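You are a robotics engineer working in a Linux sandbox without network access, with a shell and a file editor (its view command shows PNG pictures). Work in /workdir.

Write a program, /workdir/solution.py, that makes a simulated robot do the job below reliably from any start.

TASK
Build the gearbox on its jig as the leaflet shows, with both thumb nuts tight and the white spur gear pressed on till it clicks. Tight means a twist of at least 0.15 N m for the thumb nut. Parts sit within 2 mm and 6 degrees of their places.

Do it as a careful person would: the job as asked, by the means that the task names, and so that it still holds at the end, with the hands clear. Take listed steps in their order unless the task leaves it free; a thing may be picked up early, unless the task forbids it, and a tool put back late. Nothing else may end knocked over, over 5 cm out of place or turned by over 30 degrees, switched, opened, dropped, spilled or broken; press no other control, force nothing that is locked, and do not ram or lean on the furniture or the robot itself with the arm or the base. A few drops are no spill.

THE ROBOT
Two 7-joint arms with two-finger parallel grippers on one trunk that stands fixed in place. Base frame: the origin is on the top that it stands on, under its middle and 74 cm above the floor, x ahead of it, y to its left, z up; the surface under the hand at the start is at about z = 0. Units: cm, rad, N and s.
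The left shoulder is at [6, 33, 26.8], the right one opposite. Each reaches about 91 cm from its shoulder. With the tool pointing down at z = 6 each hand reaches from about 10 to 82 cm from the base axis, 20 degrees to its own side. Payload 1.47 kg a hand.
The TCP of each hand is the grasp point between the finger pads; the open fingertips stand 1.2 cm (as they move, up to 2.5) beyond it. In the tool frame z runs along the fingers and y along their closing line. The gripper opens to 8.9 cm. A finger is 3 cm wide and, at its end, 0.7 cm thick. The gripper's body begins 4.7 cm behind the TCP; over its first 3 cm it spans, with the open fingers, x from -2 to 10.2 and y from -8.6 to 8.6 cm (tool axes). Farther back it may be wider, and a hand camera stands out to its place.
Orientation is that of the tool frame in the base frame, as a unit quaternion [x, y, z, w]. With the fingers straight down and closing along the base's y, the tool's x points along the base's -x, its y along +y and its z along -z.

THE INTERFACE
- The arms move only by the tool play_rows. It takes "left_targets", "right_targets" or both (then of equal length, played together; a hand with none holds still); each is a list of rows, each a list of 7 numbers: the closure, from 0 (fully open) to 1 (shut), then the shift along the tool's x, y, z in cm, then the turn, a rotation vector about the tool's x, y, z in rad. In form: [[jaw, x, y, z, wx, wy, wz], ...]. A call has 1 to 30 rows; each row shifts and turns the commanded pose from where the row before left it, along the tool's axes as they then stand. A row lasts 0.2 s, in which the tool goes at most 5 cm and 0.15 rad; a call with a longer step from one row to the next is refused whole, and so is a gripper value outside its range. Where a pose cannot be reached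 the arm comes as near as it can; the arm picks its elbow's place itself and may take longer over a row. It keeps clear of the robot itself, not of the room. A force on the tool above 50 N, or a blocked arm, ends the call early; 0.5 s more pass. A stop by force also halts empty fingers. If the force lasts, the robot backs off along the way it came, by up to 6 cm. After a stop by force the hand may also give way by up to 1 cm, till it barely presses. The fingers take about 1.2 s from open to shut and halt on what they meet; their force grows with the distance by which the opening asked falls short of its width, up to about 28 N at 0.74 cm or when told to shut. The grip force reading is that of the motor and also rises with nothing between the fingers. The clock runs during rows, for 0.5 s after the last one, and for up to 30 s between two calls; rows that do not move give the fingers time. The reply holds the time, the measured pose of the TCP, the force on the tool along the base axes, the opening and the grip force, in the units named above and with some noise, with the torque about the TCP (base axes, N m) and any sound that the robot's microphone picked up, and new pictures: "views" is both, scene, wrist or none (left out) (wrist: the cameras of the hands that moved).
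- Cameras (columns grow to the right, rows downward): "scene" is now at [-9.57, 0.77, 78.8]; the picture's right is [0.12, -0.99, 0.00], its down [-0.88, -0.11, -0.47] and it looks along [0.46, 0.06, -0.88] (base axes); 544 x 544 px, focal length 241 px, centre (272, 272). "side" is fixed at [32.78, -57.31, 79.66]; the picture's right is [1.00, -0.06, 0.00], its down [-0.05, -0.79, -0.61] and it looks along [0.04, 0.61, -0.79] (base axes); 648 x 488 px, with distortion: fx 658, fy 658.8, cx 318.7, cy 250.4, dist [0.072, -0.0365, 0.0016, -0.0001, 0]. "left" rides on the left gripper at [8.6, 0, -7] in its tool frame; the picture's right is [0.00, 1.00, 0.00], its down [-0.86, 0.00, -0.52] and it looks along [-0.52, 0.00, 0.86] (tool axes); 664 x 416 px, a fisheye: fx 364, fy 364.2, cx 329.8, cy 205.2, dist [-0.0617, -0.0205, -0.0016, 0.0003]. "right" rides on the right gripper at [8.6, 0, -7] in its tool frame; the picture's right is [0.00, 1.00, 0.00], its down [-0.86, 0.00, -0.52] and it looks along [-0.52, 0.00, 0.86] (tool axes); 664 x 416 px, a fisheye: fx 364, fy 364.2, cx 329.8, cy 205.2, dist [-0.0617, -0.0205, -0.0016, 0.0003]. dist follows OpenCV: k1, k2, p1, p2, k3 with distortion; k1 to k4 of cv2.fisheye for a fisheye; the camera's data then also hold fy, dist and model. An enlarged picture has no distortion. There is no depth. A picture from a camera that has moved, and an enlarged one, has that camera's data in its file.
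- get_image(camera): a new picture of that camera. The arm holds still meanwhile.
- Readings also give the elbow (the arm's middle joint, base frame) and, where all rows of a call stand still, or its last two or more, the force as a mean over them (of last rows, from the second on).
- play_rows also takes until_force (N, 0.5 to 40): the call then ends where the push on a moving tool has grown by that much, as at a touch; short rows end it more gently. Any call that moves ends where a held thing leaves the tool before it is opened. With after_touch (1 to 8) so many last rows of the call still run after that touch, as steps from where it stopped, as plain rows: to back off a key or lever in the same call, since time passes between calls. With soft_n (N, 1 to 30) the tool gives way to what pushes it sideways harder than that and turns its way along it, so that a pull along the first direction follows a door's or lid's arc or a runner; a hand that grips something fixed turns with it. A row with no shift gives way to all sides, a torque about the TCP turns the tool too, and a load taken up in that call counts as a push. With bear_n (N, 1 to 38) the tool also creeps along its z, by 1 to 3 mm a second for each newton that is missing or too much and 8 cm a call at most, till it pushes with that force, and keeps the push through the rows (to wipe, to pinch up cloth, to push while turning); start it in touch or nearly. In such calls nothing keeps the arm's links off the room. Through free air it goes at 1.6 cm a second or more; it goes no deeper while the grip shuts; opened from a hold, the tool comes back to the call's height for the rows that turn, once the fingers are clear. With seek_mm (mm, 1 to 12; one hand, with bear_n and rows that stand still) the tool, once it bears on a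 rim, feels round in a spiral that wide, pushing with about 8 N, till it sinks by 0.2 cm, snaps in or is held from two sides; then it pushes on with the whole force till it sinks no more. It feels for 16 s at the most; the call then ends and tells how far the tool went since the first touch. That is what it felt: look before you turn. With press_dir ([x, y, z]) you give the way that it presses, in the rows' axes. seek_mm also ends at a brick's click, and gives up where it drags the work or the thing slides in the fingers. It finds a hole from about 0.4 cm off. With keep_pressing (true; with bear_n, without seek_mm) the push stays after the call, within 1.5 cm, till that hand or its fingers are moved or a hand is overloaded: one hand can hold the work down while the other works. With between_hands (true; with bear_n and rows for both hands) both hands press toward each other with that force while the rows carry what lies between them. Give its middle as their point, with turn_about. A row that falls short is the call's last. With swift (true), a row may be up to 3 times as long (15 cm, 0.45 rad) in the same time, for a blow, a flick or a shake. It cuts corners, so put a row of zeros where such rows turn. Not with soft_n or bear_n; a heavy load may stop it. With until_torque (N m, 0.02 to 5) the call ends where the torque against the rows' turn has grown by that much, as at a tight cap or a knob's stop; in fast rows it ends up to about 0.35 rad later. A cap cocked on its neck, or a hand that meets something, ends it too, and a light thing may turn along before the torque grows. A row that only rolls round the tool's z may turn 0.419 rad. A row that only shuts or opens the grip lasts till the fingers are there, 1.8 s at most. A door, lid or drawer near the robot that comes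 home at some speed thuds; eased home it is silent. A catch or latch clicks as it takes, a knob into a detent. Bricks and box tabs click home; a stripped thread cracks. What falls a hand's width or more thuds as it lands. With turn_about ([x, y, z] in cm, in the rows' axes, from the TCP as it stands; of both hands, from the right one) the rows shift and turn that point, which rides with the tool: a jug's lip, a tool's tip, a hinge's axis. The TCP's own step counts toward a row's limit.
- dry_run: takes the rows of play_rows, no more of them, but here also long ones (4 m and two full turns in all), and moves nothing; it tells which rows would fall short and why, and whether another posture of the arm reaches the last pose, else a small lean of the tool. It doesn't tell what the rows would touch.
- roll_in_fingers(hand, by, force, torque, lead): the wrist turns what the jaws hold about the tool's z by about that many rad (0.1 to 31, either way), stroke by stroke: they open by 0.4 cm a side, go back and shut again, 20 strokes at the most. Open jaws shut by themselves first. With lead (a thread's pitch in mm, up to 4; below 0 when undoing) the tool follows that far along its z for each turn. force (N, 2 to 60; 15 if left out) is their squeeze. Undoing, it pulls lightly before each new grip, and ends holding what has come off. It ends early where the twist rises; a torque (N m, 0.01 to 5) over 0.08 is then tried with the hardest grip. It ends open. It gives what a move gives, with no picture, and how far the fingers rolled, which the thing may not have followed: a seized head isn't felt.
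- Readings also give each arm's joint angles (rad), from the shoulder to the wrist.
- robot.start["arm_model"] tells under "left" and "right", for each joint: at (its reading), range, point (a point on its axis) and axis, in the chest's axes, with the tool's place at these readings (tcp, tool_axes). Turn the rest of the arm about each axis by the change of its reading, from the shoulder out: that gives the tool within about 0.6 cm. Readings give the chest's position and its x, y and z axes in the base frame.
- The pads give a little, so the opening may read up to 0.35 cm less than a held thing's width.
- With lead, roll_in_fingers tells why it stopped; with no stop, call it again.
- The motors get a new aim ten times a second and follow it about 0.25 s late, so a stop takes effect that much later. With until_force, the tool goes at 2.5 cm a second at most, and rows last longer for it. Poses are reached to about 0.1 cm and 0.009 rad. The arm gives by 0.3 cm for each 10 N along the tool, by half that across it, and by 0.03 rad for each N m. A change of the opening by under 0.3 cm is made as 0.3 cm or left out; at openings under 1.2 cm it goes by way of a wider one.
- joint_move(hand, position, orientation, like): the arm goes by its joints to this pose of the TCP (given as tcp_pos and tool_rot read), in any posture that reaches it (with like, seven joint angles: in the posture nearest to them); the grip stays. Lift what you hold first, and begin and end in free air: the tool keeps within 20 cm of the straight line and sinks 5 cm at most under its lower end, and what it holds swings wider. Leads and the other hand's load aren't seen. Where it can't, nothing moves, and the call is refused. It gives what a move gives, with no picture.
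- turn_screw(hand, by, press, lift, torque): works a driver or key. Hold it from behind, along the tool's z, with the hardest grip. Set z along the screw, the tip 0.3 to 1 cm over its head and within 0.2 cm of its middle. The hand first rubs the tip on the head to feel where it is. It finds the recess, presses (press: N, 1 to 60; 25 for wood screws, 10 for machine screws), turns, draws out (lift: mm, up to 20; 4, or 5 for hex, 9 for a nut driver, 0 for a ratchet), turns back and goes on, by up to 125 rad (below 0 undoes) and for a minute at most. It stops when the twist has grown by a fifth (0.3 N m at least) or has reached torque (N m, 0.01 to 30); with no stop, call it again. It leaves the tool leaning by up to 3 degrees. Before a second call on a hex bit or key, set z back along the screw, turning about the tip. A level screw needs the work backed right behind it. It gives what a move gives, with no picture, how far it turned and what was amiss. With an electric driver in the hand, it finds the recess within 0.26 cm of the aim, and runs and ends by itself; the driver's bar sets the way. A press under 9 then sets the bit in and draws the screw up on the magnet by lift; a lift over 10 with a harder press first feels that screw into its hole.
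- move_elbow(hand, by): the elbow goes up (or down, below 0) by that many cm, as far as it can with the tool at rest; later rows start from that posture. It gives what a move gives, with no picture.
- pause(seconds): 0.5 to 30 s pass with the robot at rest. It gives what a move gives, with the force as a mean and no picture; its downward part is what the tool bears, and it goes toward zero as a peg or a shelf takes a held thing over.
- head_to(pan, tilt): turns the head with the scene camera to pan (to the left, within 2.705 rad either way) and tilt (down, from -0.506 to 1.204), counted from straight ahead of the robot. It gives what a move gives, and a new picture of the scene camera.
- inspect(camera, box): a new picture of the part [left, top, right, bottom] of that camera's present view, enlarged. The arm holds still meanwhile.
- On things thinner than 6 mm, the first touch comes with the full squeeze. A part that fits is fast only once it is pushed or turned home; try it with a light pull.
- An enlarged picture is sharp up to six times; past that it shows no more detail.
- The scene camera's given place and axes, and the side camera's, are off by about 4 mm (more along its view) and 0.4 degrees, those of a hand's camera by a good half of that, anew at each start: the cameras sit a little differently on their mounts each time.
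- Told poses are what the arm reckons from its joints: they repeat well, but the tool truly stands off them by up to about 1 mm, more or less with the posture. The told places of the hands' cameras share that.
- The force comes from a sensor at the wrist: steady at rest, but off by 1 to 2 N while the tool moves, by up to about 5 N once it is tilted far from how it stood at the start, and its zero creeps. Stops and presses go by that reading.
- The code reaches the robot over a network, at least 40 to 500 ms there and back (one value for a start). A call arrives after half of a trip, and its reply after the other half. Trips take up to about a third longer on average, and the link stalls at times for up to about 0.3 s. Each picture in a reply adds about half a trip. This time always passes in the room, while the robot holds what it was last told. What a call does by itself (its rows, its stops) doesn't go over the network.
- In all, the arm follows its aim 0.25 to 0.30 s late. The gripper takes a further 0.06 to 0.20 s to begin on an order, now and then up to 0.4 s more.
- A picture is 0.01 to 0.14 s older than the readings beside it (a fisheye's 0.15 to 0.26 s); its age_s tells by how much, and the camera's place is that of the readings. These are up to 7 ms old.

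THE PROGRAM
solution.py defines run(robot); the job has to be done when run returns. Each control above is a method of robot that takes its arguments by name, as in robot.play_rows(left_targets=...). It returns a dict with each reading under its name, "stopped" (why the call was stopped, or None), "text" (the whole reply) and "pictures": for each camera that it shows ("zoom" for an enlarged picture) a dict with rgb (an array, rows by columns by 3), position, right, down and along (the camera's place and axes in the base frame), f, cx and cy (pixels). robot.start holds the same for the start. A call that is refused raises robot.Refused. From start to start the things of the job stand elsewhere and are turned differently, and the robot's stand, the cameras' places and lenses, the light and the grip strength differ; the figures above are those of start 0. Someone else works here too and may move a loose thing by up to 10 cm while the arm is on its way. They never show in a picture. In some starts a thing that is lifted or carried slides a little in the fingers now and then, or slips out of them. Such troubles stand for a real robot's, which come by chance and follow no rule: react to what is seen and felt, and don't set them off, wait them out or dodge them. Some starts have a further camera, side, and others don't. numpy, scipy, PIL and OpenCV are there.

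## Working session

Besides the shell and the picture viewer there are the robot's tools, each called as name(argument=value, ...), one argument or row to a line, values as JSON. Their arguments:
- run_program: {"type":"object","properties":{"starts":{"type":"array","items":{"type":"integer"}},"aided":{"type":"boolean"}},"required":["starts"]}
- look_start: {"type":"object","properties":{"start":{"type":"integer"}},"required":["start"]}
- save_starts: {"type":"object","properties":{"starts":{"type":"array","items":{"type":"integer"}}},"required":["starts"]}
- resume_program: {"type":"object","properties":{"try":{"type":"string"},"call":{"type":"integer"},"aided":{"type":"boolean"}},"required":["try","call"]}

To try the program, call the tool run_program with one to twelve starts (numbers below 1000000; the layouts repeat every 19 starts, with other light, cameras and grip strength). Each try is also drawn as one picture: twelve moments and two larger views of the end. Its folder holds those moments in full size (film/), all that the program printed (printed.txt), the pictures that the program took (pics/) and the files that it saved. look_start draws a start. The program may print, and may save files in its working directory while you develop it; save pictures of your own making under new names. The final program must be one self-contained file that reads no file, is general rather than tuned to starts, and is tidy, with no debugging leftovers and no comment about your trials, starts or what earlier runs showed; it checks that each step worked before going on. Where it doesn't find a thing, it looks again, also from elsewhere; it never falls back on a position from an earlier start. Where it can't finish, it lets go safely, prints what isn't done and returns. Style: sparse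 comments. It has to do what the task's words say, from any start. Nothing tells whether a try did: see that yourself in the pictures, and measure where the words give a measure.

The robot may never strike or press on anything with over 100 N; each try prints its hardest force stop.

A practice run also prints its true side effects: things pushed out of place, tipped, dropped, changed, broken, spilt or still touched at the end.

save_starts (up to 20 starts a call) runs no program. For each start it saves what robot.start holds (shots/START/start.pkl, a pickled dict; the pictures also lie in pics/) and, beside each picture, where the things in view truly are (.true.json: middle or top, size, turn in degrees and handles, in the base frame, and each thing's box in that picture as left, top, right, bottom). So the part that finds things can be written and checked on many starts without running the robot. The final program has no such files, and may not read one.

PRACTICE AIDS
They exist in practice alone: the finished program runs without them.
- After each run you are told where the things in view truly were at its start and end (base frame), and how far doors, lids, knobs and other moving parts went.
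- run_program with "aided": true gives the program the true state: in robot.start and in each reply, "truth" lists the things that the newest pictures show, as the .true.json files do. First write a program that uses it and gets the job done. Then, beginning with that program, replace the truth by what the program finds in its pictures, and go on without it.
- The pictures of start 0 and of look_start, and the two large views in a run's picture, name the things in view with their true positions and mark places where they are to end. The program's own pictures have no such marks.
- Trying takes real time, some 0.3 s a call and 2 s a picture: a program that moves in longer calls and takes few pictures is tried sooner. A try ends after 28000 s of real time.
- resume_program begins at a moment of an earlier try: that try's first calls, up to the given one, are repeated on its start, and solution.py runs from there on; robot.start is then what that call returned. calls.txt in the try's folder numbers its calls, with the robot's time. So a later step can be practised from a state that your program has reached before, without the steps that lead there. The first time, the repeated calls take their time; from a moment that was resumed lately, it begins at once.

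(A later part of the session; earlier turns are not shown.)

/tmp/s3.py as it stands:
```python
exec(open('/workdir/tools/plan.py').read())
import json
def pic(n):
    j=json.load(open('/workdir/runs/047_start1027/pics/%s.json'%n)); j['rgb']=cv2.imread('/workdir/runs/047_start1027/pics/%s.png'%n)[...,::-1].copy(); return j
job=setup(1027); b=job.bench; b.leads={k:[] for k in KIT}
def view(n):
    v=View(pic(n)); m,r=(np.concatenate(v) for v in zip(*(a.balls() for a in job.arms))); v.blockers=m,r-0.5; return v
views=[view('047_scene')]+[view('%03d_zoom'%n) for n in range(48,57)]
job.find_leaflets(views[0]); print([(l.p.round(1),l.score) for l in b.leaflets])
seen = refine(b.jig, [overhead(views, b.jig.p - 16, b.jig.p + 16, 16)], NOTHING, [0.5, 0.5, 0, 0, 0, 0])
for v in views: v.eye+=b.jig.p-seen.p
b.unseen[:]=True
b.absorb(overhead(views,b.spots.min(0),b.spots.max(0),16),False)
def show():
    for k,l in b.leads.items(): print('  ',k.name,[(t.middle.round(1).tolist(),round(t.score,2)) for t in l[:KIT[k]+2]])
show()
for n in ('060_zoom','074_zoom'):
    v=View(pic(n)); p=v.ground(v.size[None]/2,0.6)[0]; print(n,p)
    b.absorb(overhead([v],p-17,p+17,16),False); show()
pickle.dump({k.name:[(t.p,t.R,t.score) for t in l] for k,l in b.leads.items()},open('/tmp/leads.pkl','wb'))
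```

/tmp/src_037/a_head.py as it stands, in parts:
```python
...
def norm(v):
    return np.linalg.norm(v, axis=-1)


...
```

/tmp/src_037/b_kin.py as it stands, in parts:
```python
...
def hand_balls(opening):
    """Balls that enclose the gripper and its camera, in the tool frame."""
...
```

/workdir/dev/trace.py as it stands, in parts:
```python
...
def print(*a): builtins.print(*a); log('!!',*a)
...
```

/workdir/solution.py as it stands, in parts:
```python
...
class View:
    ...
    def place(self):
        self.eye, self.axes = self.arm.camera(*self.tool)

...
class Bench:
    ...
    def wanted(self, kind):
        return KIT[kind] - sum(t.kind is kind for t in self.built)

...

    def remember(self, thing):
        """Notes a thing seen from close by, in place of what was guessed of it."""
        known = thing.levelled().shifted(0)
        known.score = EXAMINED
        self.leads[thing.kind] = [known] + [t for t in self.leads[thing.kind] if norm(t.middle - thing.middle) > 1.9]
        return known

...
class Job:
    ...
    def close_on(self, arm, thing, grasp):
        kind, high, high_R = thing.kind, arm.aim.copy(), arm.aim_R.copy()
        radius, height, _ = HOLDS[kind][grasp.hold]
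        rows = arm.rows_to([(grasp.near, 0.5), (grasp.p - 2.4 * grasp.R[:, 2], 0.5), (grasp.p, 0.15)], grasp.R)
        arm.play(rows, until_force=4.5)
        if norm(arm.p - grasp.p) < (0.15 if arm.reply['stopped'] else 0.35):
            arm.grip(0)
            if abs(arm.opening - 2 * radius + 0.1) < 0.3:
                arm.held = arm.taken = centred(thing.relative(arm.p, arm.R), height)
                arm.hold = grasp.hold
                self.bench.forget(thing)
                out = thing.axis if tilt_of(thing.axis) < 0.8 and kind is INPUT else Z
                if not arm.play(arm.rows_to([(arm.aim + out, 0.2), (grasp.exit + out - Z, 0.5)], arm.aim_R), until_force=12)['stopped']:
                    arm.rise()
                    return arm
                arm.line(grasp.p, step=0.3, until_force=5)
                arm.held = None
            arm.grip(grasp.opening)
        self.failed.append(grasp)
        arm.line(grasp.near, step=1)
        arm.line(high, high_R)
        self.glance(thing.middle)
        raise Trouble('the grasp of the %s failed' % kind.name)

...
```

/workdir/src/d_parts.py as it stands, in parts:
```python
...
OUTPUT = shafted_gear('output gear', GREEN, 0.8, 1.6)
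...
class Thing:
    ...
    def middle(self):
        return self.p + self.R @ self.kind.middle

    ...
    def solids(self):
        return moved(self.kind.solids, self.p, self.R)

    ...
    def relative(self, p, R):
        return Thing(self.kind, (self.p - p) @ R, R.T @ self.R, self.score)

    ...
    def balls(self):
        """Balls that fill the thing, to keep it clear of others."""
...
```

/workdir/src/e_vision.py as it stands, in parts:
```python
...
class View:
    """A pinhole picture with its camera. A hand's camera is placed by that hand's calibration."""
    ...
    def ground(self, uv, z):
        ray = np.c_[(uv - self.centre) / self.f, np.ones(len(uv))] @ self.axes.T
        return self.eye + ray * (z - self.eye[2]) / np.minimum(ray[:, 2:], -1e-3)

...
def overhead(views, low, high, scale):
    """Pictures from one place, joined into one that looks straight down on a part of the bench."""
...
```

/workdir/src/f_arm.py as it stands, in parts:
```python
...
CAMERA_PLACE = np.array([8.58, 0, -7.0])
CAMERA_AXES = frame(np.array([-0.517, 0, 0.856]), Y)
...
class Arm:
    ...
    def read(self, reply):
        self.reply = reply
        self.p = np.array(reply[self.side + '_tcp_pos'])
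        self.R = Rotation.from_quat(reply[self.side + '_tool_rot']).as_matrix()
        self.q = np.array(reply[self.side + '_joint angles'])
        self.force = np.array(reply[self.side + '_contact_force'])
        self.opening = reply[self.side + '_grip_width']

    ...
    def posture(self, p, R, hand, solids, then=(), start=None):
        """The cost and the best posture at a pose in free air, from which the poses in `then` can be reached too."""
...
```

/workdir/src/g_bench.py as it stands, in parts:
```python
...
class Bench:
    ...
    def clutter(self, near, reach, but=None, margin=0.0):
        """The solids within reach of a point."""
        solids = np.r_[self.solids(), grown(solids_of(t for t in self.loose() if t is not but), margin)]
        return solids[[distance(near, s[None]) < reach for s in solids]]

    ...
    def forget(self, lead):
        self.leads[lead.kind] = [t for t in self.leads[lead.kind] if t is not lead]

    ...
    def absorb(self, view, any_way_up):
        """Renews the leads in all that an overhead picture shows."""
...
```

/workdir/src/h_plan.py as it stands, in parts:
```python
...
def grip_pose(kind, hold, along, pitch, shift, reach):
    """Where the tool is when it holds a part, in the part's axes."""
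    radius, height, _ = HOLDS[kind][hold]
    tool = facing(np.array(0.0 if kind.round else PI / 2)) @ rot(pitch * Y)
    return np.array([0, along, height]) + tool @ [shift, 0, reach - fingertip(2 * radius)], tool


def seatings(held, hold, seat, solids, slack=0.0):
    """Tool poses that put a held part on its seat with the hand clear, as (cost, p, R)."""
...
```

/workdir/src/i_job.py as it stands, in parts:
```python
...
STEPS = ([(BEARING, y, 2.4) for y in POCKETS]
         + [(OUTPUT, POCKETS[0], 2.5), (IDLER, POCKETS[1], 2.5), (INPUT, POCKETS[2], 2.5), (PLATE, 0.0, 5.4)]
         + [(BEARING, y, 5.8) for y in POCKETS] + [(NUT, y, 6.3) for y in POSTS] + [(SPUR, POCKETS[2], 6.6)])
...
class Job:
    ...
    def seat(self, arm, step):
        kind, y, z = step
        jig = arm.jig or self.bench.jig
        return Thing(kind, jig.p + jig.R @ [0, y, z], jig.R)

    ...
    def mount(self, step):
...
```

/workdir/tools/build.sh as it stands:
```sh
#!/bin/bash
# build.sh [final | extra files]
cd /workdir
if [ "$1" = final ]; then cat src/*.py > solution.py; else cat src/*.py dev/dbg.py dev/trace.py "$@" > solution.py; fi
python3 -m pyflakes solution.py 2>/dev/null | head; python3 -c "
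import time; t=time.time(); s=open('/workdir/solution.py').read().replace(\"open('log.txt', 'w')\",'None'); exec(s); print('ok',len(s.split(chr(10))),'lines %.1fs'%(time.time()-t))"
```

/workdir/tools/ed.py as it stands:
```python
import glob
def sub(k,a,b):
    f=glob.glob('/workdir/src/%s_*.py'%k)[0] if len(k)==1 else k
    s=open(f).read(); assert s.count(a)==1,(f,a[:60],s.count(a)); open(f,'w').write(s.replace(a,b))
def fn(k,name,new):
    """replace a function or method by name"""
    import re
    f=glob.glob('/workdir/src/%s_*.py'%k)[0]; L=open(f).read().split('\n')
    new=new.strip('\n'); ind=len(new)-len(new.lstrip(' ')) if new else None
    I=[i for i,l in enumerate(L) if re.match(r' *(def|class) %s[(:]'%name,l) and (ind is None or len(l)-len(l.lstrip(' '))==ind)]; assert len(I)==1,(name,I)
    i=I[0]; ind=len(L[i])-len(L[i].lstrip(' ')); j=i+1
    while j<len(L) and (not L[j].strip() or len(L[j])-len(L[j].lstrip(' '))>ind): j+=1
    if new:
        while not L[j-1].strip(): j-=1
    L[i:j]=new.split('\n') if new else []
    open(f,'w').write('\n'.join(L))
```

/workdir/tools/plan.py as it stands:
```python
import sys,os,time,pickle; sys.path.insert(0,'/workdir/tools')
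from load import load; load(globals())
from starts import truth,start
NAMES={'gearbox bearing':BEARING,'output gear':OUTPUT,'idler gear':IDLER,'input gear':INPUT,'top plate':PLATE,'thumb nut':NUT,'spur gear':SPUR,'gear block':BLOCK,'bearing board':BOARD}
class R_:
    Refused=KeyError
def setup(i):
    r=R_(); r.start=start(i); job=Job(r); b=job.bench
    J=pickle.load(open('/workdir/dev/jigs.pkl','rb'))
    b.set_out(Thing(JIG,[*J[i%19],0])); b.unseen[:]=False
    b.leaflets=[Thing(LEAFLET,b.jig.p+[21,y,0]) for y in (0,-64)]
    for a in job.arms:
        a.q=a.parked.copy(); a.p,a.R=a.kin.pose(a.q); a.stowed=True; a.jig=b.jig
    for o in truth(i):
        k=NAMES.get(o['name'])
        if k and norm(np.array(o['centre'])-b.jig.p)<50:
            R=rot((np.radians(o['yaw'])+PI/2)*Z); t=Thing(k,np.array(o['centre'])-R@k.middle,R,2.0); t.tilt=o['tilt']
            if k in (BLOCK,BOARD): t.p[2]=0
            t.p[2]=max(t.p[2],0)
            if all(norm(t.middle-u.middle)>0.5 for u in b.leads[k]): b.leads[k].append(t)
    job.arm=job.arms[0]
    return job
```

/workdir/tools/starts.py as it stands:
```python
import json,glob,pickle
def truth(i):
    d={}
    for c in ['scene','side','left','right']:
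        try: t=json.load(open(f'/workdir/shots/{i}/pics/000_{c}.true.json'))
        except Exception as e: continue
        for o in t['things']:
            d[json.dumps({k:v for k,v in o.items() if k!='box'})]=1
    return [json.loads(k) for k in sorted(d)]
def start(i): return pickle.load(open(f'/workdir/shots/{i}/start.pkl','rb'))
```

run_program(
  starts=[1027],
)

```text
start 1027: the program ran to its end; ended at 483 s after 184 calls; force stops 0; side effects: gb idler is still touched; picture: runs/050_start1027/film.png
truly, at the start (base frame, cm): gearbox bearing middle [22.3, 58.3, 1.7], turned -98.0 degrees; gearbox bearing middle [27.0, 57.7, 1.7], turned -98.0 degrees; gearbox bearing middle [31.8, 57.0, 1.7], turned -98.0 degrees; gearbox bearing middle [21.6, 53.5, 1.7], turned -98.0 degrees; gearbox bearing middle [26.4, 52.9, 1.7], turned -98.0 degrees; gearbox bearing middle [31.2, 52.3, 1.7], turned -98.0 degrees; output gear middle [34.9, 36.2, 2.1], turned -29.0 degrees; idler gear middle [12.0, 18.0, 1.8], turned 57.0 degrees; input gear middle [49.2, 11.4, 2.6], turned -5.0 degrees; top plate middle [7.6, 55.7, 0.5], turned -67.0 degrees; thumb nut middle [15.1, 30.6, 0.6], turned 32.0 degrees; thumb nut middle [37.7, 12.0, 0.6], turned -33.0 degrees; spur gear middle [32.8, 25.1, 0.8], turned -43.0 degrees; light bar middle [40.5, -10.0, 1.1], turned 0.0 degrees; clamp nut middle [35.0, -13.0, 0.6], turned -90.0 degrees; sand board middle [24.0, -6.1, 1.7], turned 0.0 degrees
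truly, at the end (base frame, cm): gearbox bearing middle [22.3, 58.3, 1.7], turned -98.0 degrees; gearbox bearing middle [27.0, 57.7, 1.7], turned -98.0 degrees; gearbox bearing middle [31.8, 57.0, 1.7], turned -98.0 degrees; gearbox bearing middle [24.5, 34.6, 2.8], turned 128.0 degrees; gearbox bearing middle [24.5, 27.4, 2.8], turned -53.0 degrees; gearbox bearing middle [24.5, 31.0, 2.8], turned -98.0 degrees; output gear middle [24.5, 27.4, 4.6], turned -56.0 degrees; idler gear middle [24.5, 31.1, 5.2], turned 31.0 degrees; input gear middle [49.2, 11.4, 2.6], turned -5.0 degrees; top plate middle [7.6, 55.7, 0.5], turned -67.0 degrees; thumb nut middle [15.1, 30.6, 0.6], turned 32.0 degrees; thumb nut middle [37.7, 12.0, 0.6], turned -33.0 degrees; spur gear middle [32.8, 25.1, 0.8], turned -43.0 degrees; gear block middle [17.0, 7.1, 0.6], turned -127.0 degrees; bearing board middle [26.7, 55.3, 0.8], turned -98.0 degrees; gearbox leaflet middle [52.0, 38.6, 13.3], turned -95.0 degrees
output gear: the output gear is no longer there
output gear: the output gear is not where it was
, line 1085, in push
    reply = self.play(rows, bear_n=force, press_dir=(-Z @ self.aim_R).tolist(), **options)
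  File "solution.py", line 1054, in play
    self.after(reply)
    ~~~~~~~~~~^^^^^^^
  File "solution.py", line 2183, in after_
    if r['time']>G_.get('LIMIT',2300): raise SystemError('too long')
                                       ^^^^^^^^^^^^^^^^^^^^^^^^^^^^^
SystemError: too long
```

```bash
cd /workdir; cp dev/final_v2.py solution.py; grep -n 'absorb\|MOUNT output\|find_jig\| use:' runs/050_start1027/log.txt | cut -c1-520; n=$(grep -n 'MOUNT output' runs/050_start1027/log.txt | head -1 | cut -d: -f1); sed -n "$n,+110p" runs/050_start1027/log.txt | cut -c1-200
```

```text
8: find_jig: jig[24.19 30.75  3.75] t0 s0.90['leafl[42.07 39.15 11.  ] t0 s0.75', 'leafl[ 46.23 -33.8   11.  ] t0 s0.79'] (7.4s)
17: use: left [24.5 31.   0. ] [-0.11 -0.04 -0.11] mount [-0.3  -0.02  0.17  0.15  0.1   0.  ][0.65 0.69 0.66 0.66] (26.4s)
30: use: right [24.53 31.01  0.  ] [-0.04 -0.1  -0.13] mount [ 0.23  0.14 -0.19  0.14 -0.11 -0.06][0.69 0.66 0.65 0.62] (31.9s)
50: absorb: gear [17,7,0.6:1.42 36,-9,0.6:1.19] beari[27,55,0.6:1.41 19,9,0.6:1.08] top p[] idler[12,18,2.0:0.81] outpu[35,36,2.1:1.07] spur [33,25,0.8:1.11 30,55,2.3:0.63] beari[31,52,1.6:1.35 27,58,1.6:1.33 32,57,1.6:1.32 26,53,1.6:1.32 22,58,1.6:1.29 22,54,1.7:1.16] thumb[38,12,0.6:1.39] input[49,11,2.6:0.74 21,-9,2.6:0.57] unseen 292 (13.1s)
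56: absorb: gear [17,7,0.6:1.42 36,-9,0.6:1.19] beari[27,55,0.6:1.41 19,9,0.6:1.08] top p[] idler[12,18,2.0:0.81] outpu[35,36,2.1:1.07] spur [33,25,0.8:1.11 30,55,2.3:0.63] beari[31,52,1.6:1.35 27,58,1.6:1.33 32,57,1.6:1.32 26,53,1.6:1.32 22,58,1.6:1.29 22,54,1.7:1.16] thumb[38,12,0.6:1.39 15,31,0.6:1.29] input[49,11,2.6:0.74 21,-9,2.6:0.57] unseen 184 (7.9s)
69: absorb: gear [17,7,0.6:1.42 36,-9,0.6:1.19] beari[27,55,0.6:1.46 19,9,0.6:1.08] top p[8,56,0.5:1.49] idler[12,18,2.0:0.81] outpu[35,36,2.1:1.07] spur [33,25,0.8:1.11] beari[27,58,1.9:1.31 22,58,1.7:1.31 26,53,1.8:1.28 22,54,1.7:1.27 32,57,1.8:1.27 31,52,1.6:1.25] thumb[38,12,0.6:1.39 15,31,0.6:1.29] input[49,11,2.6:0.74 21,-9,2.6:0.57] unseen 146 (7.6s)
206:> MOUNT output gear
222:> MOUNT output gear
232: absorb: gear [17,7,0.6:1.42 36,-9,0.6:1.19] beari[27,55,0.6:1.46 19,9,0.6:1.08] top p[8,56,0.5:1.49] idler[12,18,2.0:0.81] outpu[37,43,2.1:0.81] spur [33,25,0.8:1.18 31,49,2.6:0.63] beari[27,58,1.9:1.31 22,58,1.7:1.31 32,57,1.8:1.27] thumb[38,12,0.6:1.39 15,31,0.6:1.29] input[49,11,2.6:0.74 21,-9,2.6:0.57] unseen 146 (8.6s)
236:> MOUNT output gear
> MOUNT output gear
> take outpu[34.86 36.21  2.1 ] t0 s1.07
 plan_grasp: left 1.19 hold 0 open 2.2 direct 1 pitch 0.00 tilt 0.00 (2.7s)
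 plan_grasp: right 2.02 hold 0 open 2.2 direct 1 pitch 0.20 tilt 0.20 (10.1s)
   [136] t322 jm l [34.51 34.91 11.3 ] [ 0.68 -0.61 -0.8   2.81 -0.57  0.89 -1.46]
   [137] pic left take outpu[34.86 36.21  2.1 ] t0 s1.07
 locate: outpu[34.91 36.26  2.02] t0 s0.79 (2.2s)
 plan_grasp: left 0.78 hold 0 open 2.2 direct 1 pitch 0.00 tilt 0.00 (0.8s)
 plan_grasp: right 2.02 hold 0 open 2.2 direct 1 pitch 0.20 tilt 0.20 (9.2s)
   [138] t336 play_ l [34.54 34.94 11.32] f [-0.1  0.4 -0.4] w 2.21 
   [139] t338 jm l [34.9  36.24  9.54] [ 0.62 -0.52 -0.8   2.82 -0.53  0.78 -0.62]
   [140] pic left take outpu[34.86 36.21  2.1 ] t0 s1.07
 sharpen: outpu[34.89 36.3   1.97] t4 s0.07 (0.8s)
!! output gear: the output gear is no longer there
> recover
   [141] t340 play_ l [34.93 36.24  9.59] f [ 0.3  0.5 -0.2] w 2.21 
> MOUNT output gear
> take outpu[34.9  36.24  2.07] t0 s2.00
 plan_grasp: left 0.65 hold 0 open 2.2 direct 1 pitch 0.00 tilt 0.00 (0.4s)
 plan_grasp: right 2.02 hold 0 open 2.2 direct 1 pitch 0.20 tilt 0.20 (12.4s)
   [142] t354 jm l [35.58 35.07 11.27] [ 0.64 -0.54 -0.76  2.78 -0.5   0.84 -0.73]
   [143] pic left take outpu[34.9  36.24  2.07] t0 s2.00
 locate: outpu[35.12 35.64  3.86] t63 s0.30 (3.3s)
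> glance [34.9  36.24  2.07]
   [144] t359 jm l [36.6  29.88 19.79] [ 0.6  -0.59 -0.45  2.62 -0.29  1.09 -0.95]
   [145] pic left glance [34.9  36.24  2.07]
 absorb: gear [17,7,0.6:1.42 36,-9,0.6:1.19] beari[27,55,0.6:1.46 19,9,0.6:1.08] top p[8,56,0.5:1.49] idler[12,18,2.0:0.81] outpu[37,43,2.1:0.81] spur [33,25,0.8:1.18 31,49,2.6:0.63] beari[27,58,1.9:1
!! output gear: the output gear is not where it was
> recover
   [146] t369 play_ l [36.64 29.85 19.79] f [ 0.1  0.2 -0.1] w 2.21 
> MOUNT output gear
> take outpu[36.65 43.05  2.12] t17 s0.81
 plan_grasp: left 1.10 hold 0 open 2.2 direct 1 pitch 0.20 tilt 0.12 (3.1s)
 plan_grasp: right 2.22 hold 0 open 2.2 direct 1 pitch 0.20 tilt 0.50 (9.8s)
   [147] t384 jm l [37.33 41.89 11.32] [ 0.3  -0.36 -0.61  2.71 -0.29  0.76 -1.1 ]
   [148] pic left take outpu[36.65 43.05  2.12] t17 s0.81
 locate: outpu[36.66 43.14  1.97] t19 s0.77 (3.3s)
 plan_grasp: left 0.92 hold 0 open 2.2 direct 1 pitch 0.20 tilt 0.14 (2.1s)
 plan_grasp: right 2.21 hold 0 open 2.2 direct 1 pitch 0.20 tilt 0.53 (10.0s)
   [149] t401 jm l [36.43 42.04  9.75] [ 0.21 -0.34 -0.47  2.78 -0.46  0.67 -2.  ]
   [150] pic left take outpu[36.65 43.05  2.12] t17 s0.81
 sharpen: outpu[36.67 43.03  1.98] t19 s0.76 (0.5s)
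> close [36.45 42.25  5.46]
   [151] t407 play_ l [36.43 42.2   5.51] f [0.1 0.  0.4] w 2.21 {'until_force': 4.5}
   [152] t408 play_ l [36.51 42.26  5.5 ] f [0.3 0.6 0.6] w 0.77 
   [153] t411 play_ l [36.44 42.22  8.55] f [ 0.1  0.2 -0.3] w 0.77 {'until_force': 12}
   [154] t413 play_ l [36.45 42.27 12.56] f [0.1 0.2 0. ] w 0.77 
> insert output gear
   [155] pic left insert output gear
 check_hold: in tool [-0.63  0.06  5.62] axis [ 0.19 -0.02 -0.98] s0.80 (2.2s)
   [156] t415 jm l [31.42 34.28 14.09] [ 0.24 -0.64 -0.3   2.83 -0.21  0.99 -2.23]
   [157] t416 jm l [24.87 27.68 15.04] [ 0.28 -0.85 -0.16  2.92  0.02  1.2  -2.44]
   [158] t419 play_ l [24.86 27.73 10.02] f [ 0.1  0.1 -0.9] w 0.77 {'until_force': 5}
   [159] pic left insert output gear
 check_hold: in tool [-0.64  0.04  5.62] axis [ 0.19 -0.01 -0.98] s0.73 (2.4s)
 assembly: d [-0.04 -0.03 -0.01] yaw 0.0013 (0.0s)
 line_up: goal [24.84 27.63  8.13] (2.5s)
   [160] t421 play_ l [24.85 27.73  9.41] f [ 0.3  0.2 -0.5] w 0.77 {'until_force': 5}
   [161] t424 play_ l [24.89 27.64  8.1 ] f [-0.1  0.6 -0.5] w 0.77 {'until_force': 3.5}
 insert: True (18.4s)
   [162] t426 play_ l [24.89 27.64  8.1 ] f [-0.1  0.7 -0.2] w 1.73 
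   [163] t427 play_ l [24.96 27.69  9.68] f [-0.3  0.1 -0.2] w 1.73 
   [164] t428 play_ l [24.9  27.72 12.66] f [ 0.   0.5 -0.3] w 1.73 
> in_place output gear
   [165] pic left in_place output gear
 assembly: d [-0.05  0.01 -0.02] yaw 0.0033 (0.1s)
 height_on_seat: -0.09 outpu[24.49 27.4   4.48] t0 s0.74 (2.2s)
 mount: DONE (104.9s)
> MOUNT idler gear
> take idler[11.9  17.92  1.98] t40 s0.81
 plan_grasp: right 4.09 hold 0 open 2.2 direct 1 pitch 0.80 tilt 0.55 (3.3s)
 plan_grasp: left 3.86 hold 0 open 2.2 direct 1 pitch 0.80 tilt 0.38 (2.1s)
   [166] t437 jm l [18.86 21.99 13.31] [ 1.11 -1.14 -0.49  3.03 -0.4   1.31 -1.31]
   [167] t439 jm l [15.63 19.42 12.56] [ 1.5  -1.29 -0.63  3.07 -0.59  1.38 -0.78]
   [168] t440 jm l [11.23 16.75 11.18] [ 1.92 -1.44 -0.81  3.11 -0.81  1.46 -0.2 ] OFF [ 1.98 -1.49 -0.86  3.1  -0.86  1.52 -0.15]
   [169] pic left take idler[11.9  17.92  1.98] t40 s0.81
 locate: idler[11.97 18.    1.75] t38 s0.76 (4.3s)
 plan_grasp: right 4.00 hold 0 open 2.2 direct 1 pitch 0.80 tilt 0.46 (2.5s)
 plan_grasp: left 3.35 hold 0 open 2.2 direct 1 pitch 0.80 tilt 0.17 (1.8s)
   [170] t450 play_ l [11.24 16.77 11.21] f [0.2 0.2 0. ] w 2.24 
   [171] t453 jm l [10.9  18.32  9.81] [ 1.94 -1.19 -0.83  3.05 -0.71  1.39  1.03] OFF [ 2.01 -1.25 -0.89  3.05 -0.77  1.46  1.1 ]
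   [172] pic left take idler[11.9  17.92  1.98] t40 s0.81
 sharpen: idler[11.95 17.99  1.79] t38 s0.65 (0.8s)
> close [10.84 18.76  5.39]
   [173] t459 play_ l [10.85 18.73  5.44] f [ 0.4  0.3 -0.1] w 2.24 {'until_force': 4.5}
   [174] t460 play_ l [10.86 18.73  5.42] f [ 0.3  0.4 -0.1] w 0.77 
   [175] t463 play_ l [10.8  18.79  8.38] f [ 0.4  0.6 -0.2] w 0.77 {'until_force': 12}
   [176] t464 play_ l [10.85 18.75 12.32] f [ 0.   0.3 -0.4] w 0.77 
> insert idler gear
   [177] pic left insert idler gear
 check_hold: in tool [3.36 0.01 4.83] axis [-0.72 -0.   -0.7 ] s0.63 (2.6s)
   [178] t467 jm l [24.75 29.91 15.17] [ 2.03 -0.97 -1.19  2.61 -0.81  2.01  0.18] OFF [ 2.01 -0.92 -1.18  2.62 -0.8   1.98  0.15]
   [179] t470 play_ l [24.76 29.99 10.42] f [-0.5 -0.1  1.2] w 0.77 {'until_force': 5}
   [180] pic left insert idler gear
 check_hold: in tool [ 3.36 -0.    4.82] axis [-0.72  0.   -0.7 ] s0.54 (2.7s)
 assembly: d [-0.   -0.01 -0.01] yaw 0.0005 (0.0s)
 line_up: goal [24.76 29.92  8.27] (2.8s)
   [181] t472 play_ l [24.47 30.36  9.84] f [ 0.1 -0.2  1.5] w 0.77 {'until_force': 5}
   [182] t476 play_ l [24.5  30.3   8.88] f [ 0.1 -0.3  2.3] w 0.77 {'until_force': 3} stopped in row 14 (left hand): force's line, as far along as t
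   [183] t477 pause r [ 17.79 -32.93  66.07] f [-0.5 -0.5 -0.4] w 8.9 {'seconds': 0.6}
   [184] t483 play_ l [24.76 29.97  8.84] f [-0.4  0.4  1.4] w 0.77 {'bear_n': 2.5}
Traceback (most recent call last):
  File "solution.py", line 2177, in run
    try: _run(SPY)
         ~~~~^^^^^
  File "solution.py", line 2091, in run
    job.build()
    ~~~~~~~~~^^
  File "solution.py", line 2085, in build
    self.persist(step)
    ~~~~~~~~~~~~^^^^^^
```

```bash
cd /workdir; cat > /tmp/s5.py <<'E'
src=open('/tmp/s3.py').read()
exec(src[:src.index("for n in ('060_zoom'")].replace("\nshow()\n","\n"))
job.arms[0].mount=np.array([-0.3,-0.02,0.17,0.0015,0.001,0]); job.arms[1].mount=np.array([0.23,0.14,-0.19,0.0014,-0.0011,-0.0006])
import copy
base={k:list(l) for k,l in b.leads.items()}
for s in STEPS[:3]: built=[job.seat(job.arm,s) for s in STEPS[:3]]
tcp,tool=grip_pose(OUTPUT,0,0,0,0,0.5); held=Thing(OUTPUT,np.zeros(3)).relative(tcp,tool); seat=job.seat(job.arm,STEPS[3])
for trial in range(5):
    b.leads={k:list(l) for k,l in base.items()}
    for n,arm in (('060_zoom',job.arms[1]),('074_zoom',job.arms[0])):
        P=pic(n); v=View(P); R=v.axes@CAMERA_AXES.T; arm.p=v.eye-R@CAMERA_PLACE
        v=View(P,arm); p=v.ground(v.size[None]/2,0.6)[0]+(trial>0)*np.r_[np.random.uniform(-3,3,2),0]
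        v.blockers=arm.other.balls()
        b.absorb(overhead([v],p-17,p+17,16),False)
    print([(t.middle.round(1).tolist(),round(float(t.score),2)) for t in b.leads[OUTPUT]])
    b.forget(b.leads[OUTPUT][0])
    print('  seatings with the gear in hand:',len(seatings(held,0,seat,b.clutter(seat.p,16,None,0.4),0.14)),flush=True)
E
python3 /tmp/s5.py; python3 - <<'E'
import cv2
a=cv2.imread('/workdir/runs/047_start1027/pics/060_zoom.png'); cv2.imwrite('/workdir/view/a.png',a); print(a.shape)
E
```

```text
[(array([42.1, 39.1,  0. ]), np.float64(0.7502158949879197)), (array([ 46.2, -33.8,   0. ]), np.float64(0.7861400056312753))]
[([34.9, 36.2, 2.1], 1.06), ([18.5, 35.3, 2.9], 0.28), ([20.1, 26.3, 2.9], 0.25)]
  seatings with the gear in hand: 24
[([34.9, 36.2, 2.1], 1.06), ([18.6, 35.3, 2.9], 0.27)]
  seatings with the gear in hand: 24
[([34.9, 36.2, 2.1], 1.06), ([18.5, 37.1, 2.9], 0.27)]
  seatings with the gear in hand: 24
[([34.9, 36.2, 2.1], 1.06), ([18.5, 35.3, 2.9], 0.28), ([18.9, 37.1, 2.8], 0.27)]
  seatings with the gear in hand: 24
[([34.9, 36.2, 2.1], 1.06), ([18.8, 37.1, 2.9], 0.28)]
  seatings with the gear in hand: 24
(664, 664, 3)
```

View /workdir/view/a.png

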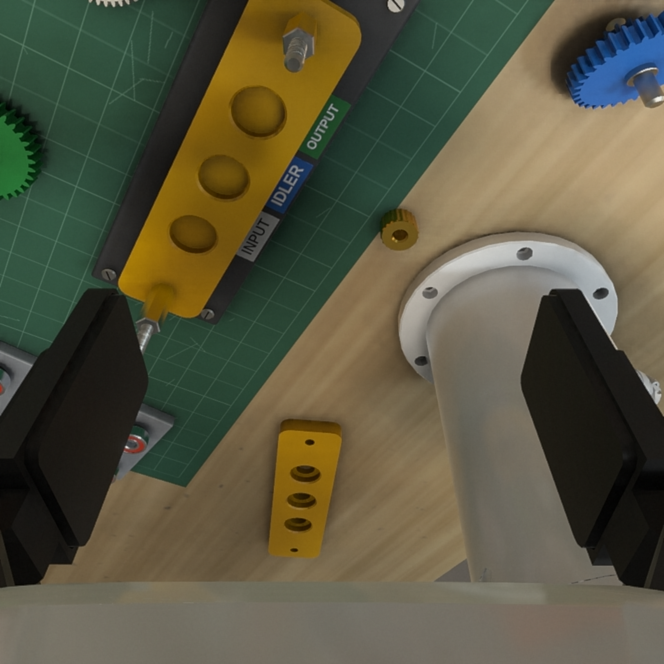

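```bash
cd /workdir; cat > /tmp/s6.py <<'E'
src=open('/tmp/s5.py').read()
exec(src[:src.index("for trial in range(5)")])
rng=np.random.default_rng(0); m0=job.arms[1].mount.copy()
for trial in range(10):
    b.leads={k:(list(l) if k is OUTPUT or not k.round else list(l)) for k,l in base.items()}
    arm=job.arms[1]; arm.mount=m0+(trial>0)*rng.normal(0,1,6)*[0.03,0.03,0.03,0.001,0.001,0.001]
    P=pic('060_zoom'); v=View(P); R=v.axes@CAMERA_AXES.T; arm.p=v.eye-R@CAMERA_PLACE
    arm.q=arm.posture(arm.p,R,hand_balls(8.88),b.solids(),start=arm.parked)[1]; arm.opening=8.88
    v=View(P,arm); p=np.array([14.5,39,0.6])+(trial>0)*rng.normal(0,0.02,3)
    (own, radii), (other, other_radii) = arm.balls(), arm.other.balls()
    keep = (norm(own - v.eye) > 6) & ((radii > 4.5) | (radii < 1.6))
    v.blockers = np.r_[own[keep], other], np.r_[radii[keep], other_radii]
    arm.q=arm.parked
    b.absorb(overhead([v],p-17,p+17,16),False)
    print([(t.middle.round(1).tolist(),round(float(t.score),2)) for t in b.leads[OUTPUT]],end=' ')
    b.forget(b.leads[OUTPUT][0])
    print('seatings:',len(seatings(held,0,seat,b.clutter(seat.p,16,None,0.4),0.14)),flush=True)
E
timeout 400 python3 /tmp/s6.py
```

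```text
[(array([42.1, 39.1,  0. ]), np.float64(0.7502158949879197)), (array([ 46.2, -33.8,   0. ]), np.float64(0.7861400056312753))]
[([34.9, 36.2, 2.1], 1.06), ([18.8, 37.1, 2.9], 0.28)] seatings: 24
[([34.9, 36.2, 2.1], 1.06), ([18.4, 35.3, 2.9], 0.3)] seatings: 24
[([34.9, 36.2, 2.1], 1.06), ([18.6, 35.4, 2.9], 0.29), ([18.8, 37.1, 2.8], 0.27), ([22.8, 25.6, 5.0], 0.25)] seatings: 24
[([34.9, 36.2, 2.1], 1.06), ([18.8, 37.1, 2.9], 0.28), ([18.5, 35.4, 2.9], 0.26)] seatings: 24
[([34.9, 36.2, 2.1], 1.06), ([18.5, 35.4, 2.9], 0.28)] seatings: 24
[([34.9, 36.2, 2.1], 1.06), ([18.6, 35.3, 2.9], 0.27)] seatings: 24
[([34.9, 36.2, 2.1], 1.06), ([18.7, 35.4, 2.9], 0.3)] seatings: 24
[([34.9, 36.2, 2.1], 1.06), ([18.5, 35.3, 2.9], 0.3), ([18.7, 37.1, 2.9], 0.27)] seatings: 24
[([34.9, 36.2, 2.1], 1.06), ([18.8, 35.3, 2.9], 0.27)] seatings: 24
[([34.9, 36.2, 2.1], 1.06)] seatings: 24
```

```bash
cd /workdir; python3 - <<'E'
exec(open('tools/ed.py').read())
sub('g','''    def remember(self, thing):''','''    def pick_up(self, thing):
        """Strikes a part off the loose ones, so that no doubtful lead moves up into its place."""
        self.forget(thing)
        del self.leads[thing.kind][self.wanted(thing.kind) - 1:]

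    def remember(self, thing):''')
sub('i','''                arm.hold = grasp.hold
                self.bench.forget(thing)''','''                arm.hold = grasp.hold
                self.bench.pick_up(thing)''')
E
tools/build.sh final; diff dev/final_v2.py solution.py
cat > /tmp/s7.py <<'E'
exec(open('/workdir/tools/plan.py').read())
job=setup(1027); b=job.bench
for s in STEPS[:3]: b.built.append(job.seat(job.arm,s))
real=b.leads[OUTPUT][0]; seat=job.seat(job.arm,STEPS[3])
for where in ([22.8,25.6,5.0],[23.3,26.3,5.0],[22.8,25.6,6.0]):
  for how in (b.forget,b.pick_up):
    b.leads[OUTPUT]=[real,Thing(OUTPUT,np.array(where)-OUTPUT.middle,np.eye(3),0.25)]; how(real); out=[]
    for pitch in (0,0.4,0.6):
        held=Thing(OUTPUT,np.zeros(3)).relative(*grip_pose(OUTPUT,0,0,pitch,0,0.5))
        out.append(len(seatings(held,0,seat,b.clutter(seat.p,16,None,0.4),0.14)))
    print(where,how.__name__,out)
E
python3 /tmp/s7.py
```

```text
ok 2105 lines 0.6s
1218a1219,1223
>     def pick_up(self, thing):
>         """Strikes a part off the loose ones, so that no doubtful lead moves up into its place."""
>         self.forget(thing)
>         del self.leads[thing.kind][self.wanted(thing.kind) - 1:]
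> 
1770c1775
<                 self.bench.forget(thing)
---
>                 self.bench.pick_up(thing)
[22.8, 25.6, 5.0] forget [2, 3, 3]
[22.8, 25.6, 5.0] pick_up [24, 24, 21]
[23.3, 26.3, 5.0] forget [0, 0, 0]
[23.3, 26.3, 5.0] pick_up [24, 24, 21]
[22.8, 25.6, 6.0] forget [0, 0, 0]
[22.8, 25.6, 6.0] pick_up [24, 24, 21]
```

run_program(
  starts=[1046,1047,1026,1031],
)

```text
start 1046: the program ran to its end; ended at 1352 s after 472 calls; force stops 0; side effects: none; picture: runs/051_start1046/film.png
truly, at the start (base frame, cm): gearbox bearing middle [22.3, 58.3, 1.7], turned -98.0 degrees; gearbox bearing middle [27.0, 57.7, 1.7], turned -98.0 degrees; gearbox bearing middle [31.8, 57.0, 1.7], turned -98.0 degrees; gearbox bearing middle [21.6, 53.5, 1.7], turned -98.0 degrees; gearbox bearing middle [26.4, 52.9, 1.7], turned -98.0 degrees; gearbox bearing middle [31.1, 52.3, 1.7], turned -98.0 degrees; output gear middle [34.9, 36.3, 2.1], turned -29.0 degrees; idler gear middle [12.0, 18.0, 1.8], turned 57.0 degrees; input gear middle [49.2, 11.4, 2.6], turned -5.0 degrees; top plate middle [7.6, 55.7, 0.5], turned -67.0 degrees; thumb nut middle [15.1, 30.6, 0.6], turned 32.0 degrees; thumb nut middle [37.7, 12.0, 0.6], turned -33.0 degrees; spur gear middle [32.8, 25.1, 0.8], turned -43.0 degrees; light bar middle [40.5, -10.0, 1.1], turned 0.0 degrees; sand board middle [24.0, -6.1, 1.7], turned 0.0 degrees; clamp nut middle [35.0, -13.0, 0.6], turned -90.0 degrees
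truly, at the end (base frame, cm): gearbox bearing middle [24.5, 34.6, 6.2], turned -72.0 degrees; gearbox bearing middle [24.5, 27.4, 6.2], turned -128.0 degrees; gearbox bearing middle [24.5, 31.0, 6.2], turned -82.0 degrees; gearbox bearing middle [24.5, 34.6, 2.8], turned -54.0 degrees; gearbox bearing middle [24.5, 27.4, 2.8], turned -59.0 degrees; gearbox bearing middle [24.5, 31.0, 2.8], turned -85.0 degrees; output gear middle [24.5, 27.4, 4.6], turned -64.0 degrees; idler gear middle [24.5, 31.0, 4.6], turned 22.0 degrees; input gear middle [24.5, 34.6, 5.1], turned -27.0 degrees; top plate middle [24.6, 31.0, 5.9], turned -90.0 degrees; thumb nut middle [24.5, 23.4, 6.9], turned 8.0 degrees; thumb nut middle [24.5, 38.6, 6.9], turned -5.0 degrees; spur gear middle [24.5, 34.6, 7.4], turned -45.0 degrees
upper output bearing: the bearing slipped out
right thumb nut: the thumb nut could not be grasped where it lay
right thumb nut: the grasp of the thumb nut failed
right thumb nut: the thumb nut could not be grasped where it lay

start 1047: the program ran to its end; ended at 1410 s after 416 calls; force stops 0; side effects: none; picture: runs/051_start1047/film.png
truly, at the start (base frame, cm): gearbox bearing middle [13.4, 59.1, 1.7], turned -82.0 degrees; gearbox bearing middle [18.1, 59.8, 1.7], turned -82.0 degrees; gearbox bearing middle [22.9, 60.5, 1.7], turned -82.0 degrees; gearbox bearing middle [14.0, 54.4, 1.7], turned -82.0 degrees; gearbox bearing middle [18.8, 55.0, 1.7], turned -82.0 degrees; gearbox bearing middle [23.5, 55.7, 1.7], turned -82.0 degrees; output gear middle [47.1, 16.8, 2.1], turned -119.0 degrees; idler gear middle [9.8, 13.9, 2.1], turned -168.0 degrees; input gear middle [23.2, 43.2, 2.6], turned 135.0 degrees; top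 plate middle [40.2, 35.1, 0.5], turned -111.0 degrees; thumb nut middle [17.2, 36.3, 0.6], turned -160.0 degrees; thumb nut middle [37.9, 56.0, 0.6], turned 163.0 degrees; spur gear middle [24.2, 32.4, 1.3], turned 117.0 degrees; light bar middle [45.5, -5.0, 1.1], turned 0.0 degrees; clamp nut middle [40.0, -8.0, 0.6], turned -90.0 degrees; sand board middle [29.0, -1.1, 1.7], turned 0.0 degrees
truly, at the end (base frame, cm): gearbox bearing middle [29.5, 36.0, 6.2], turned -112.0 degrees; gearbox bearing middle [29.6, 32.4, 6.2], turned -54.0 degrees; gearbox bearing middle [29.5, 39.6, 2.8], turned -82.0 degrees; gearbox bearing middle [29.5, 36.0, 2.8], turned -82.0 degrees; gearbox bearing middle [29.5, 32.4, 2.8], turned -26.0 degrees; gearbox bearing middle [29.5, 39.6, 6.2], turned -113.0 degrees; output gear middle [29.5, 32.4, 4.6], turned -103.0 degrees; idler gear middle [29.5, 36.0, 4.6], turned -134.0 degrees; input gear middle [29.5, 39.6, 5.1], turned 172.0 degrees; top plate middle [29.6, 36.0, 5.9], turned -90.0 degrees; thumb nut middle [29.5, 28.4, 6.9], turned -175.0 degrees; thumb nut middle [29.5, 43.6, 6.9], turned 131.0 degrees; spur gear middle [29.5, 39.6, 7.4], turned -121.0 degrees
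spur gear: the spur gear had to be set down

start 1026: the program ran to its end; ended at 1194 s after 441 calls; force stops 0; side effects: none; picture: runs/051_start1026/film.png
truly, at the start (base frame, cm): gearbox bearing middle [19.7, 23.7, 1.7], turned -77.0 degrees; gearbox bearing middle [24.4, 24.9, 1.7], turned -77.0 degrees; gearbox bearing middle [29.0, 26.0, 1.7], turned -77.0 degrees; gearbox bearing middle [20.8, 19.1, 1.7], turned -77.0 degrees; gearbox bearing middle [25.5, 20.2, 1.7], turned -77.0 degrees; gearbox bearing middle [30.2, 21.3, 1.7], turned -77.0 degrees; output gear middle [20.3, 3.3, 2.1], turned -2.0 degrees; idler gear middle [37.2, -3.7, 2.1], turned 74.0 degrees; input gear middle [37.4, 17.8, 2.6], turned -68.0 degrees; top plate middle [44.8, 1.7, 0.5], turned -106.0 degrees; thumb nut middle [44.9, 17.1, 0.6], turned -43.0 degrees; thumb nut middle [41.0, -20.5, 0.6], turned -2.0 degrees; spur gear middle [39.1, -19.1, 2.0], turned 19.0 degrees; gearbox leaflet middle [62.4, 14.7, 13.3], turned -88.0 degrees; bearing board middle [24.9, 22.5, 0.8], turned -77.0 degrees; gear block middle [30.8, -17.2, 0.6], turned -104.0 degrees
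truly, at the end (base frame, cm): gearbox bearing middle [29.5, 9.6, 6.2], turned -109.0 degrees; gearbox bearing middle [29.5, 2.4, 6.2], turned -50.0 degrees; gearbox bearing middle [29.5, 6.0, 6.2], turned -108.0 degrees; gearbox bearing middle [29.5, 9.6, 2.8], turned -125.0 degrees; gearbox bearing middle [29.5, 2.4, 2.8], turned -55.0 degrees; gearbox bearing middle [29.5, 6.0, 2.8], turned -80.0 degrees; output gear middle [29.5, 2.4, 4.6], turned 18.0 degrees; idler gear middle [29.5, 6.0, 4.6], turned 83.0 degrees; input gear middle [29.5, 9.6, 5.1], turned -71.0 degrees; top plate middle [29.6, 6.0, 5.9], turned -90.0 degrees; thumb nut middle [29.5, -1.6, 6.9], turned -28.0 degrees; thumb nut middle [29.5, 13.6, 6.9], turned 12.0 degrees; spur gear middle [29.5, 9.6, 7.4], turned 5.0 degrees
output gear: the output gear is no longer there
output gear: the output gear is not where it was

start 1031: the program ran to its end; ended at 1048 s after 381 calls; force stops 0; side effects: none; picture: runs/051_start1031/film.png
truly, at the start (base frame, cm): gearbox bearing middle [25.2, 18.5, 1.7], turned -55.0 degrees; gearbox bearing middle [29.1, 21.2, 1.7], turned -55.0 degrees; gearbox bearing middle [33.0, 24.0, 1.7], turned -55.0 degrees; gearbox bearing middle [27.9, 14.5, 1.7], turned -55.0 degrees; gearbox bearing middle [31.8, 17.3, 1.7], turned -55.0 degrees; gearbox bearing middle [35.8, 20.1, 1.7], turned -55.0 degrees; output gear middle [21.5, -13.1, 2.1], turned 132.0 degrees; idler gear middle [45.0, -22.4, 2.1], turned 172.0 degrees; input gear middle [37.6, 3.7, 2.6], turned 176.0 degrees; top plate middle [44.4, -0.2, 0.5], turned 81.0 degrees; thumb nut middle [19.2, -0.5, 0.6], turned -173.0 degrees; thumb nut middle [23.0, 7.2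, 0.6], turned 84.0 degrees; spur gear middle [45.3, -10.5, 1.3], turned 104.0 degrees; gear block middle [31.3, -24.0, 0.6], turned -90.0 degrees; gearbox leaflet middle [60.9, -7.7, 13.3], turned -88.0 degrees; bearing board middle [30.5, 19.3, 0.8], turned -55.0 degrees
truly, at the end (base frame, cm): gearbox bearing middle [29.5, -0.4, 2.8], turned -69.0 degrees; gearbox bearing middle [29.5, -4.0, 6.2], turned -68.0 degrees; gearbox bearing middle [29.5, -0.4, 6.2], turned -82.0 degrees; gearbox bearing middle [29.5, -7.6, 2.8], turned -69.0 degrees; gearbox bearing middle [29.5, -4.0, 2.8], turned -83.0 degrees; gearbox bearing middle [29.5, -7.6, 6.2], turned -83.0 degrees; output gear middle [29.5, -7.6, 4.6], turned 143.0 degrees; idler gear middle [29.5, -4.0, 4.6], turned -165.0 degrees; input gear middle [29.5, -0.4, 5.1], turned 172.0 degrees; top plate middle [29.5, -4.1, 5.9], turned 90.0 degrees; thumb nut middle [29.5, -11.6, 6.9], turned 173.0 degrees; thumb nut middle [29.5, 3.6, 6.9], turned 71.0 degrees; spur gear middle [29.5, -0.4, 7.4], turned 122.0 degrees
```

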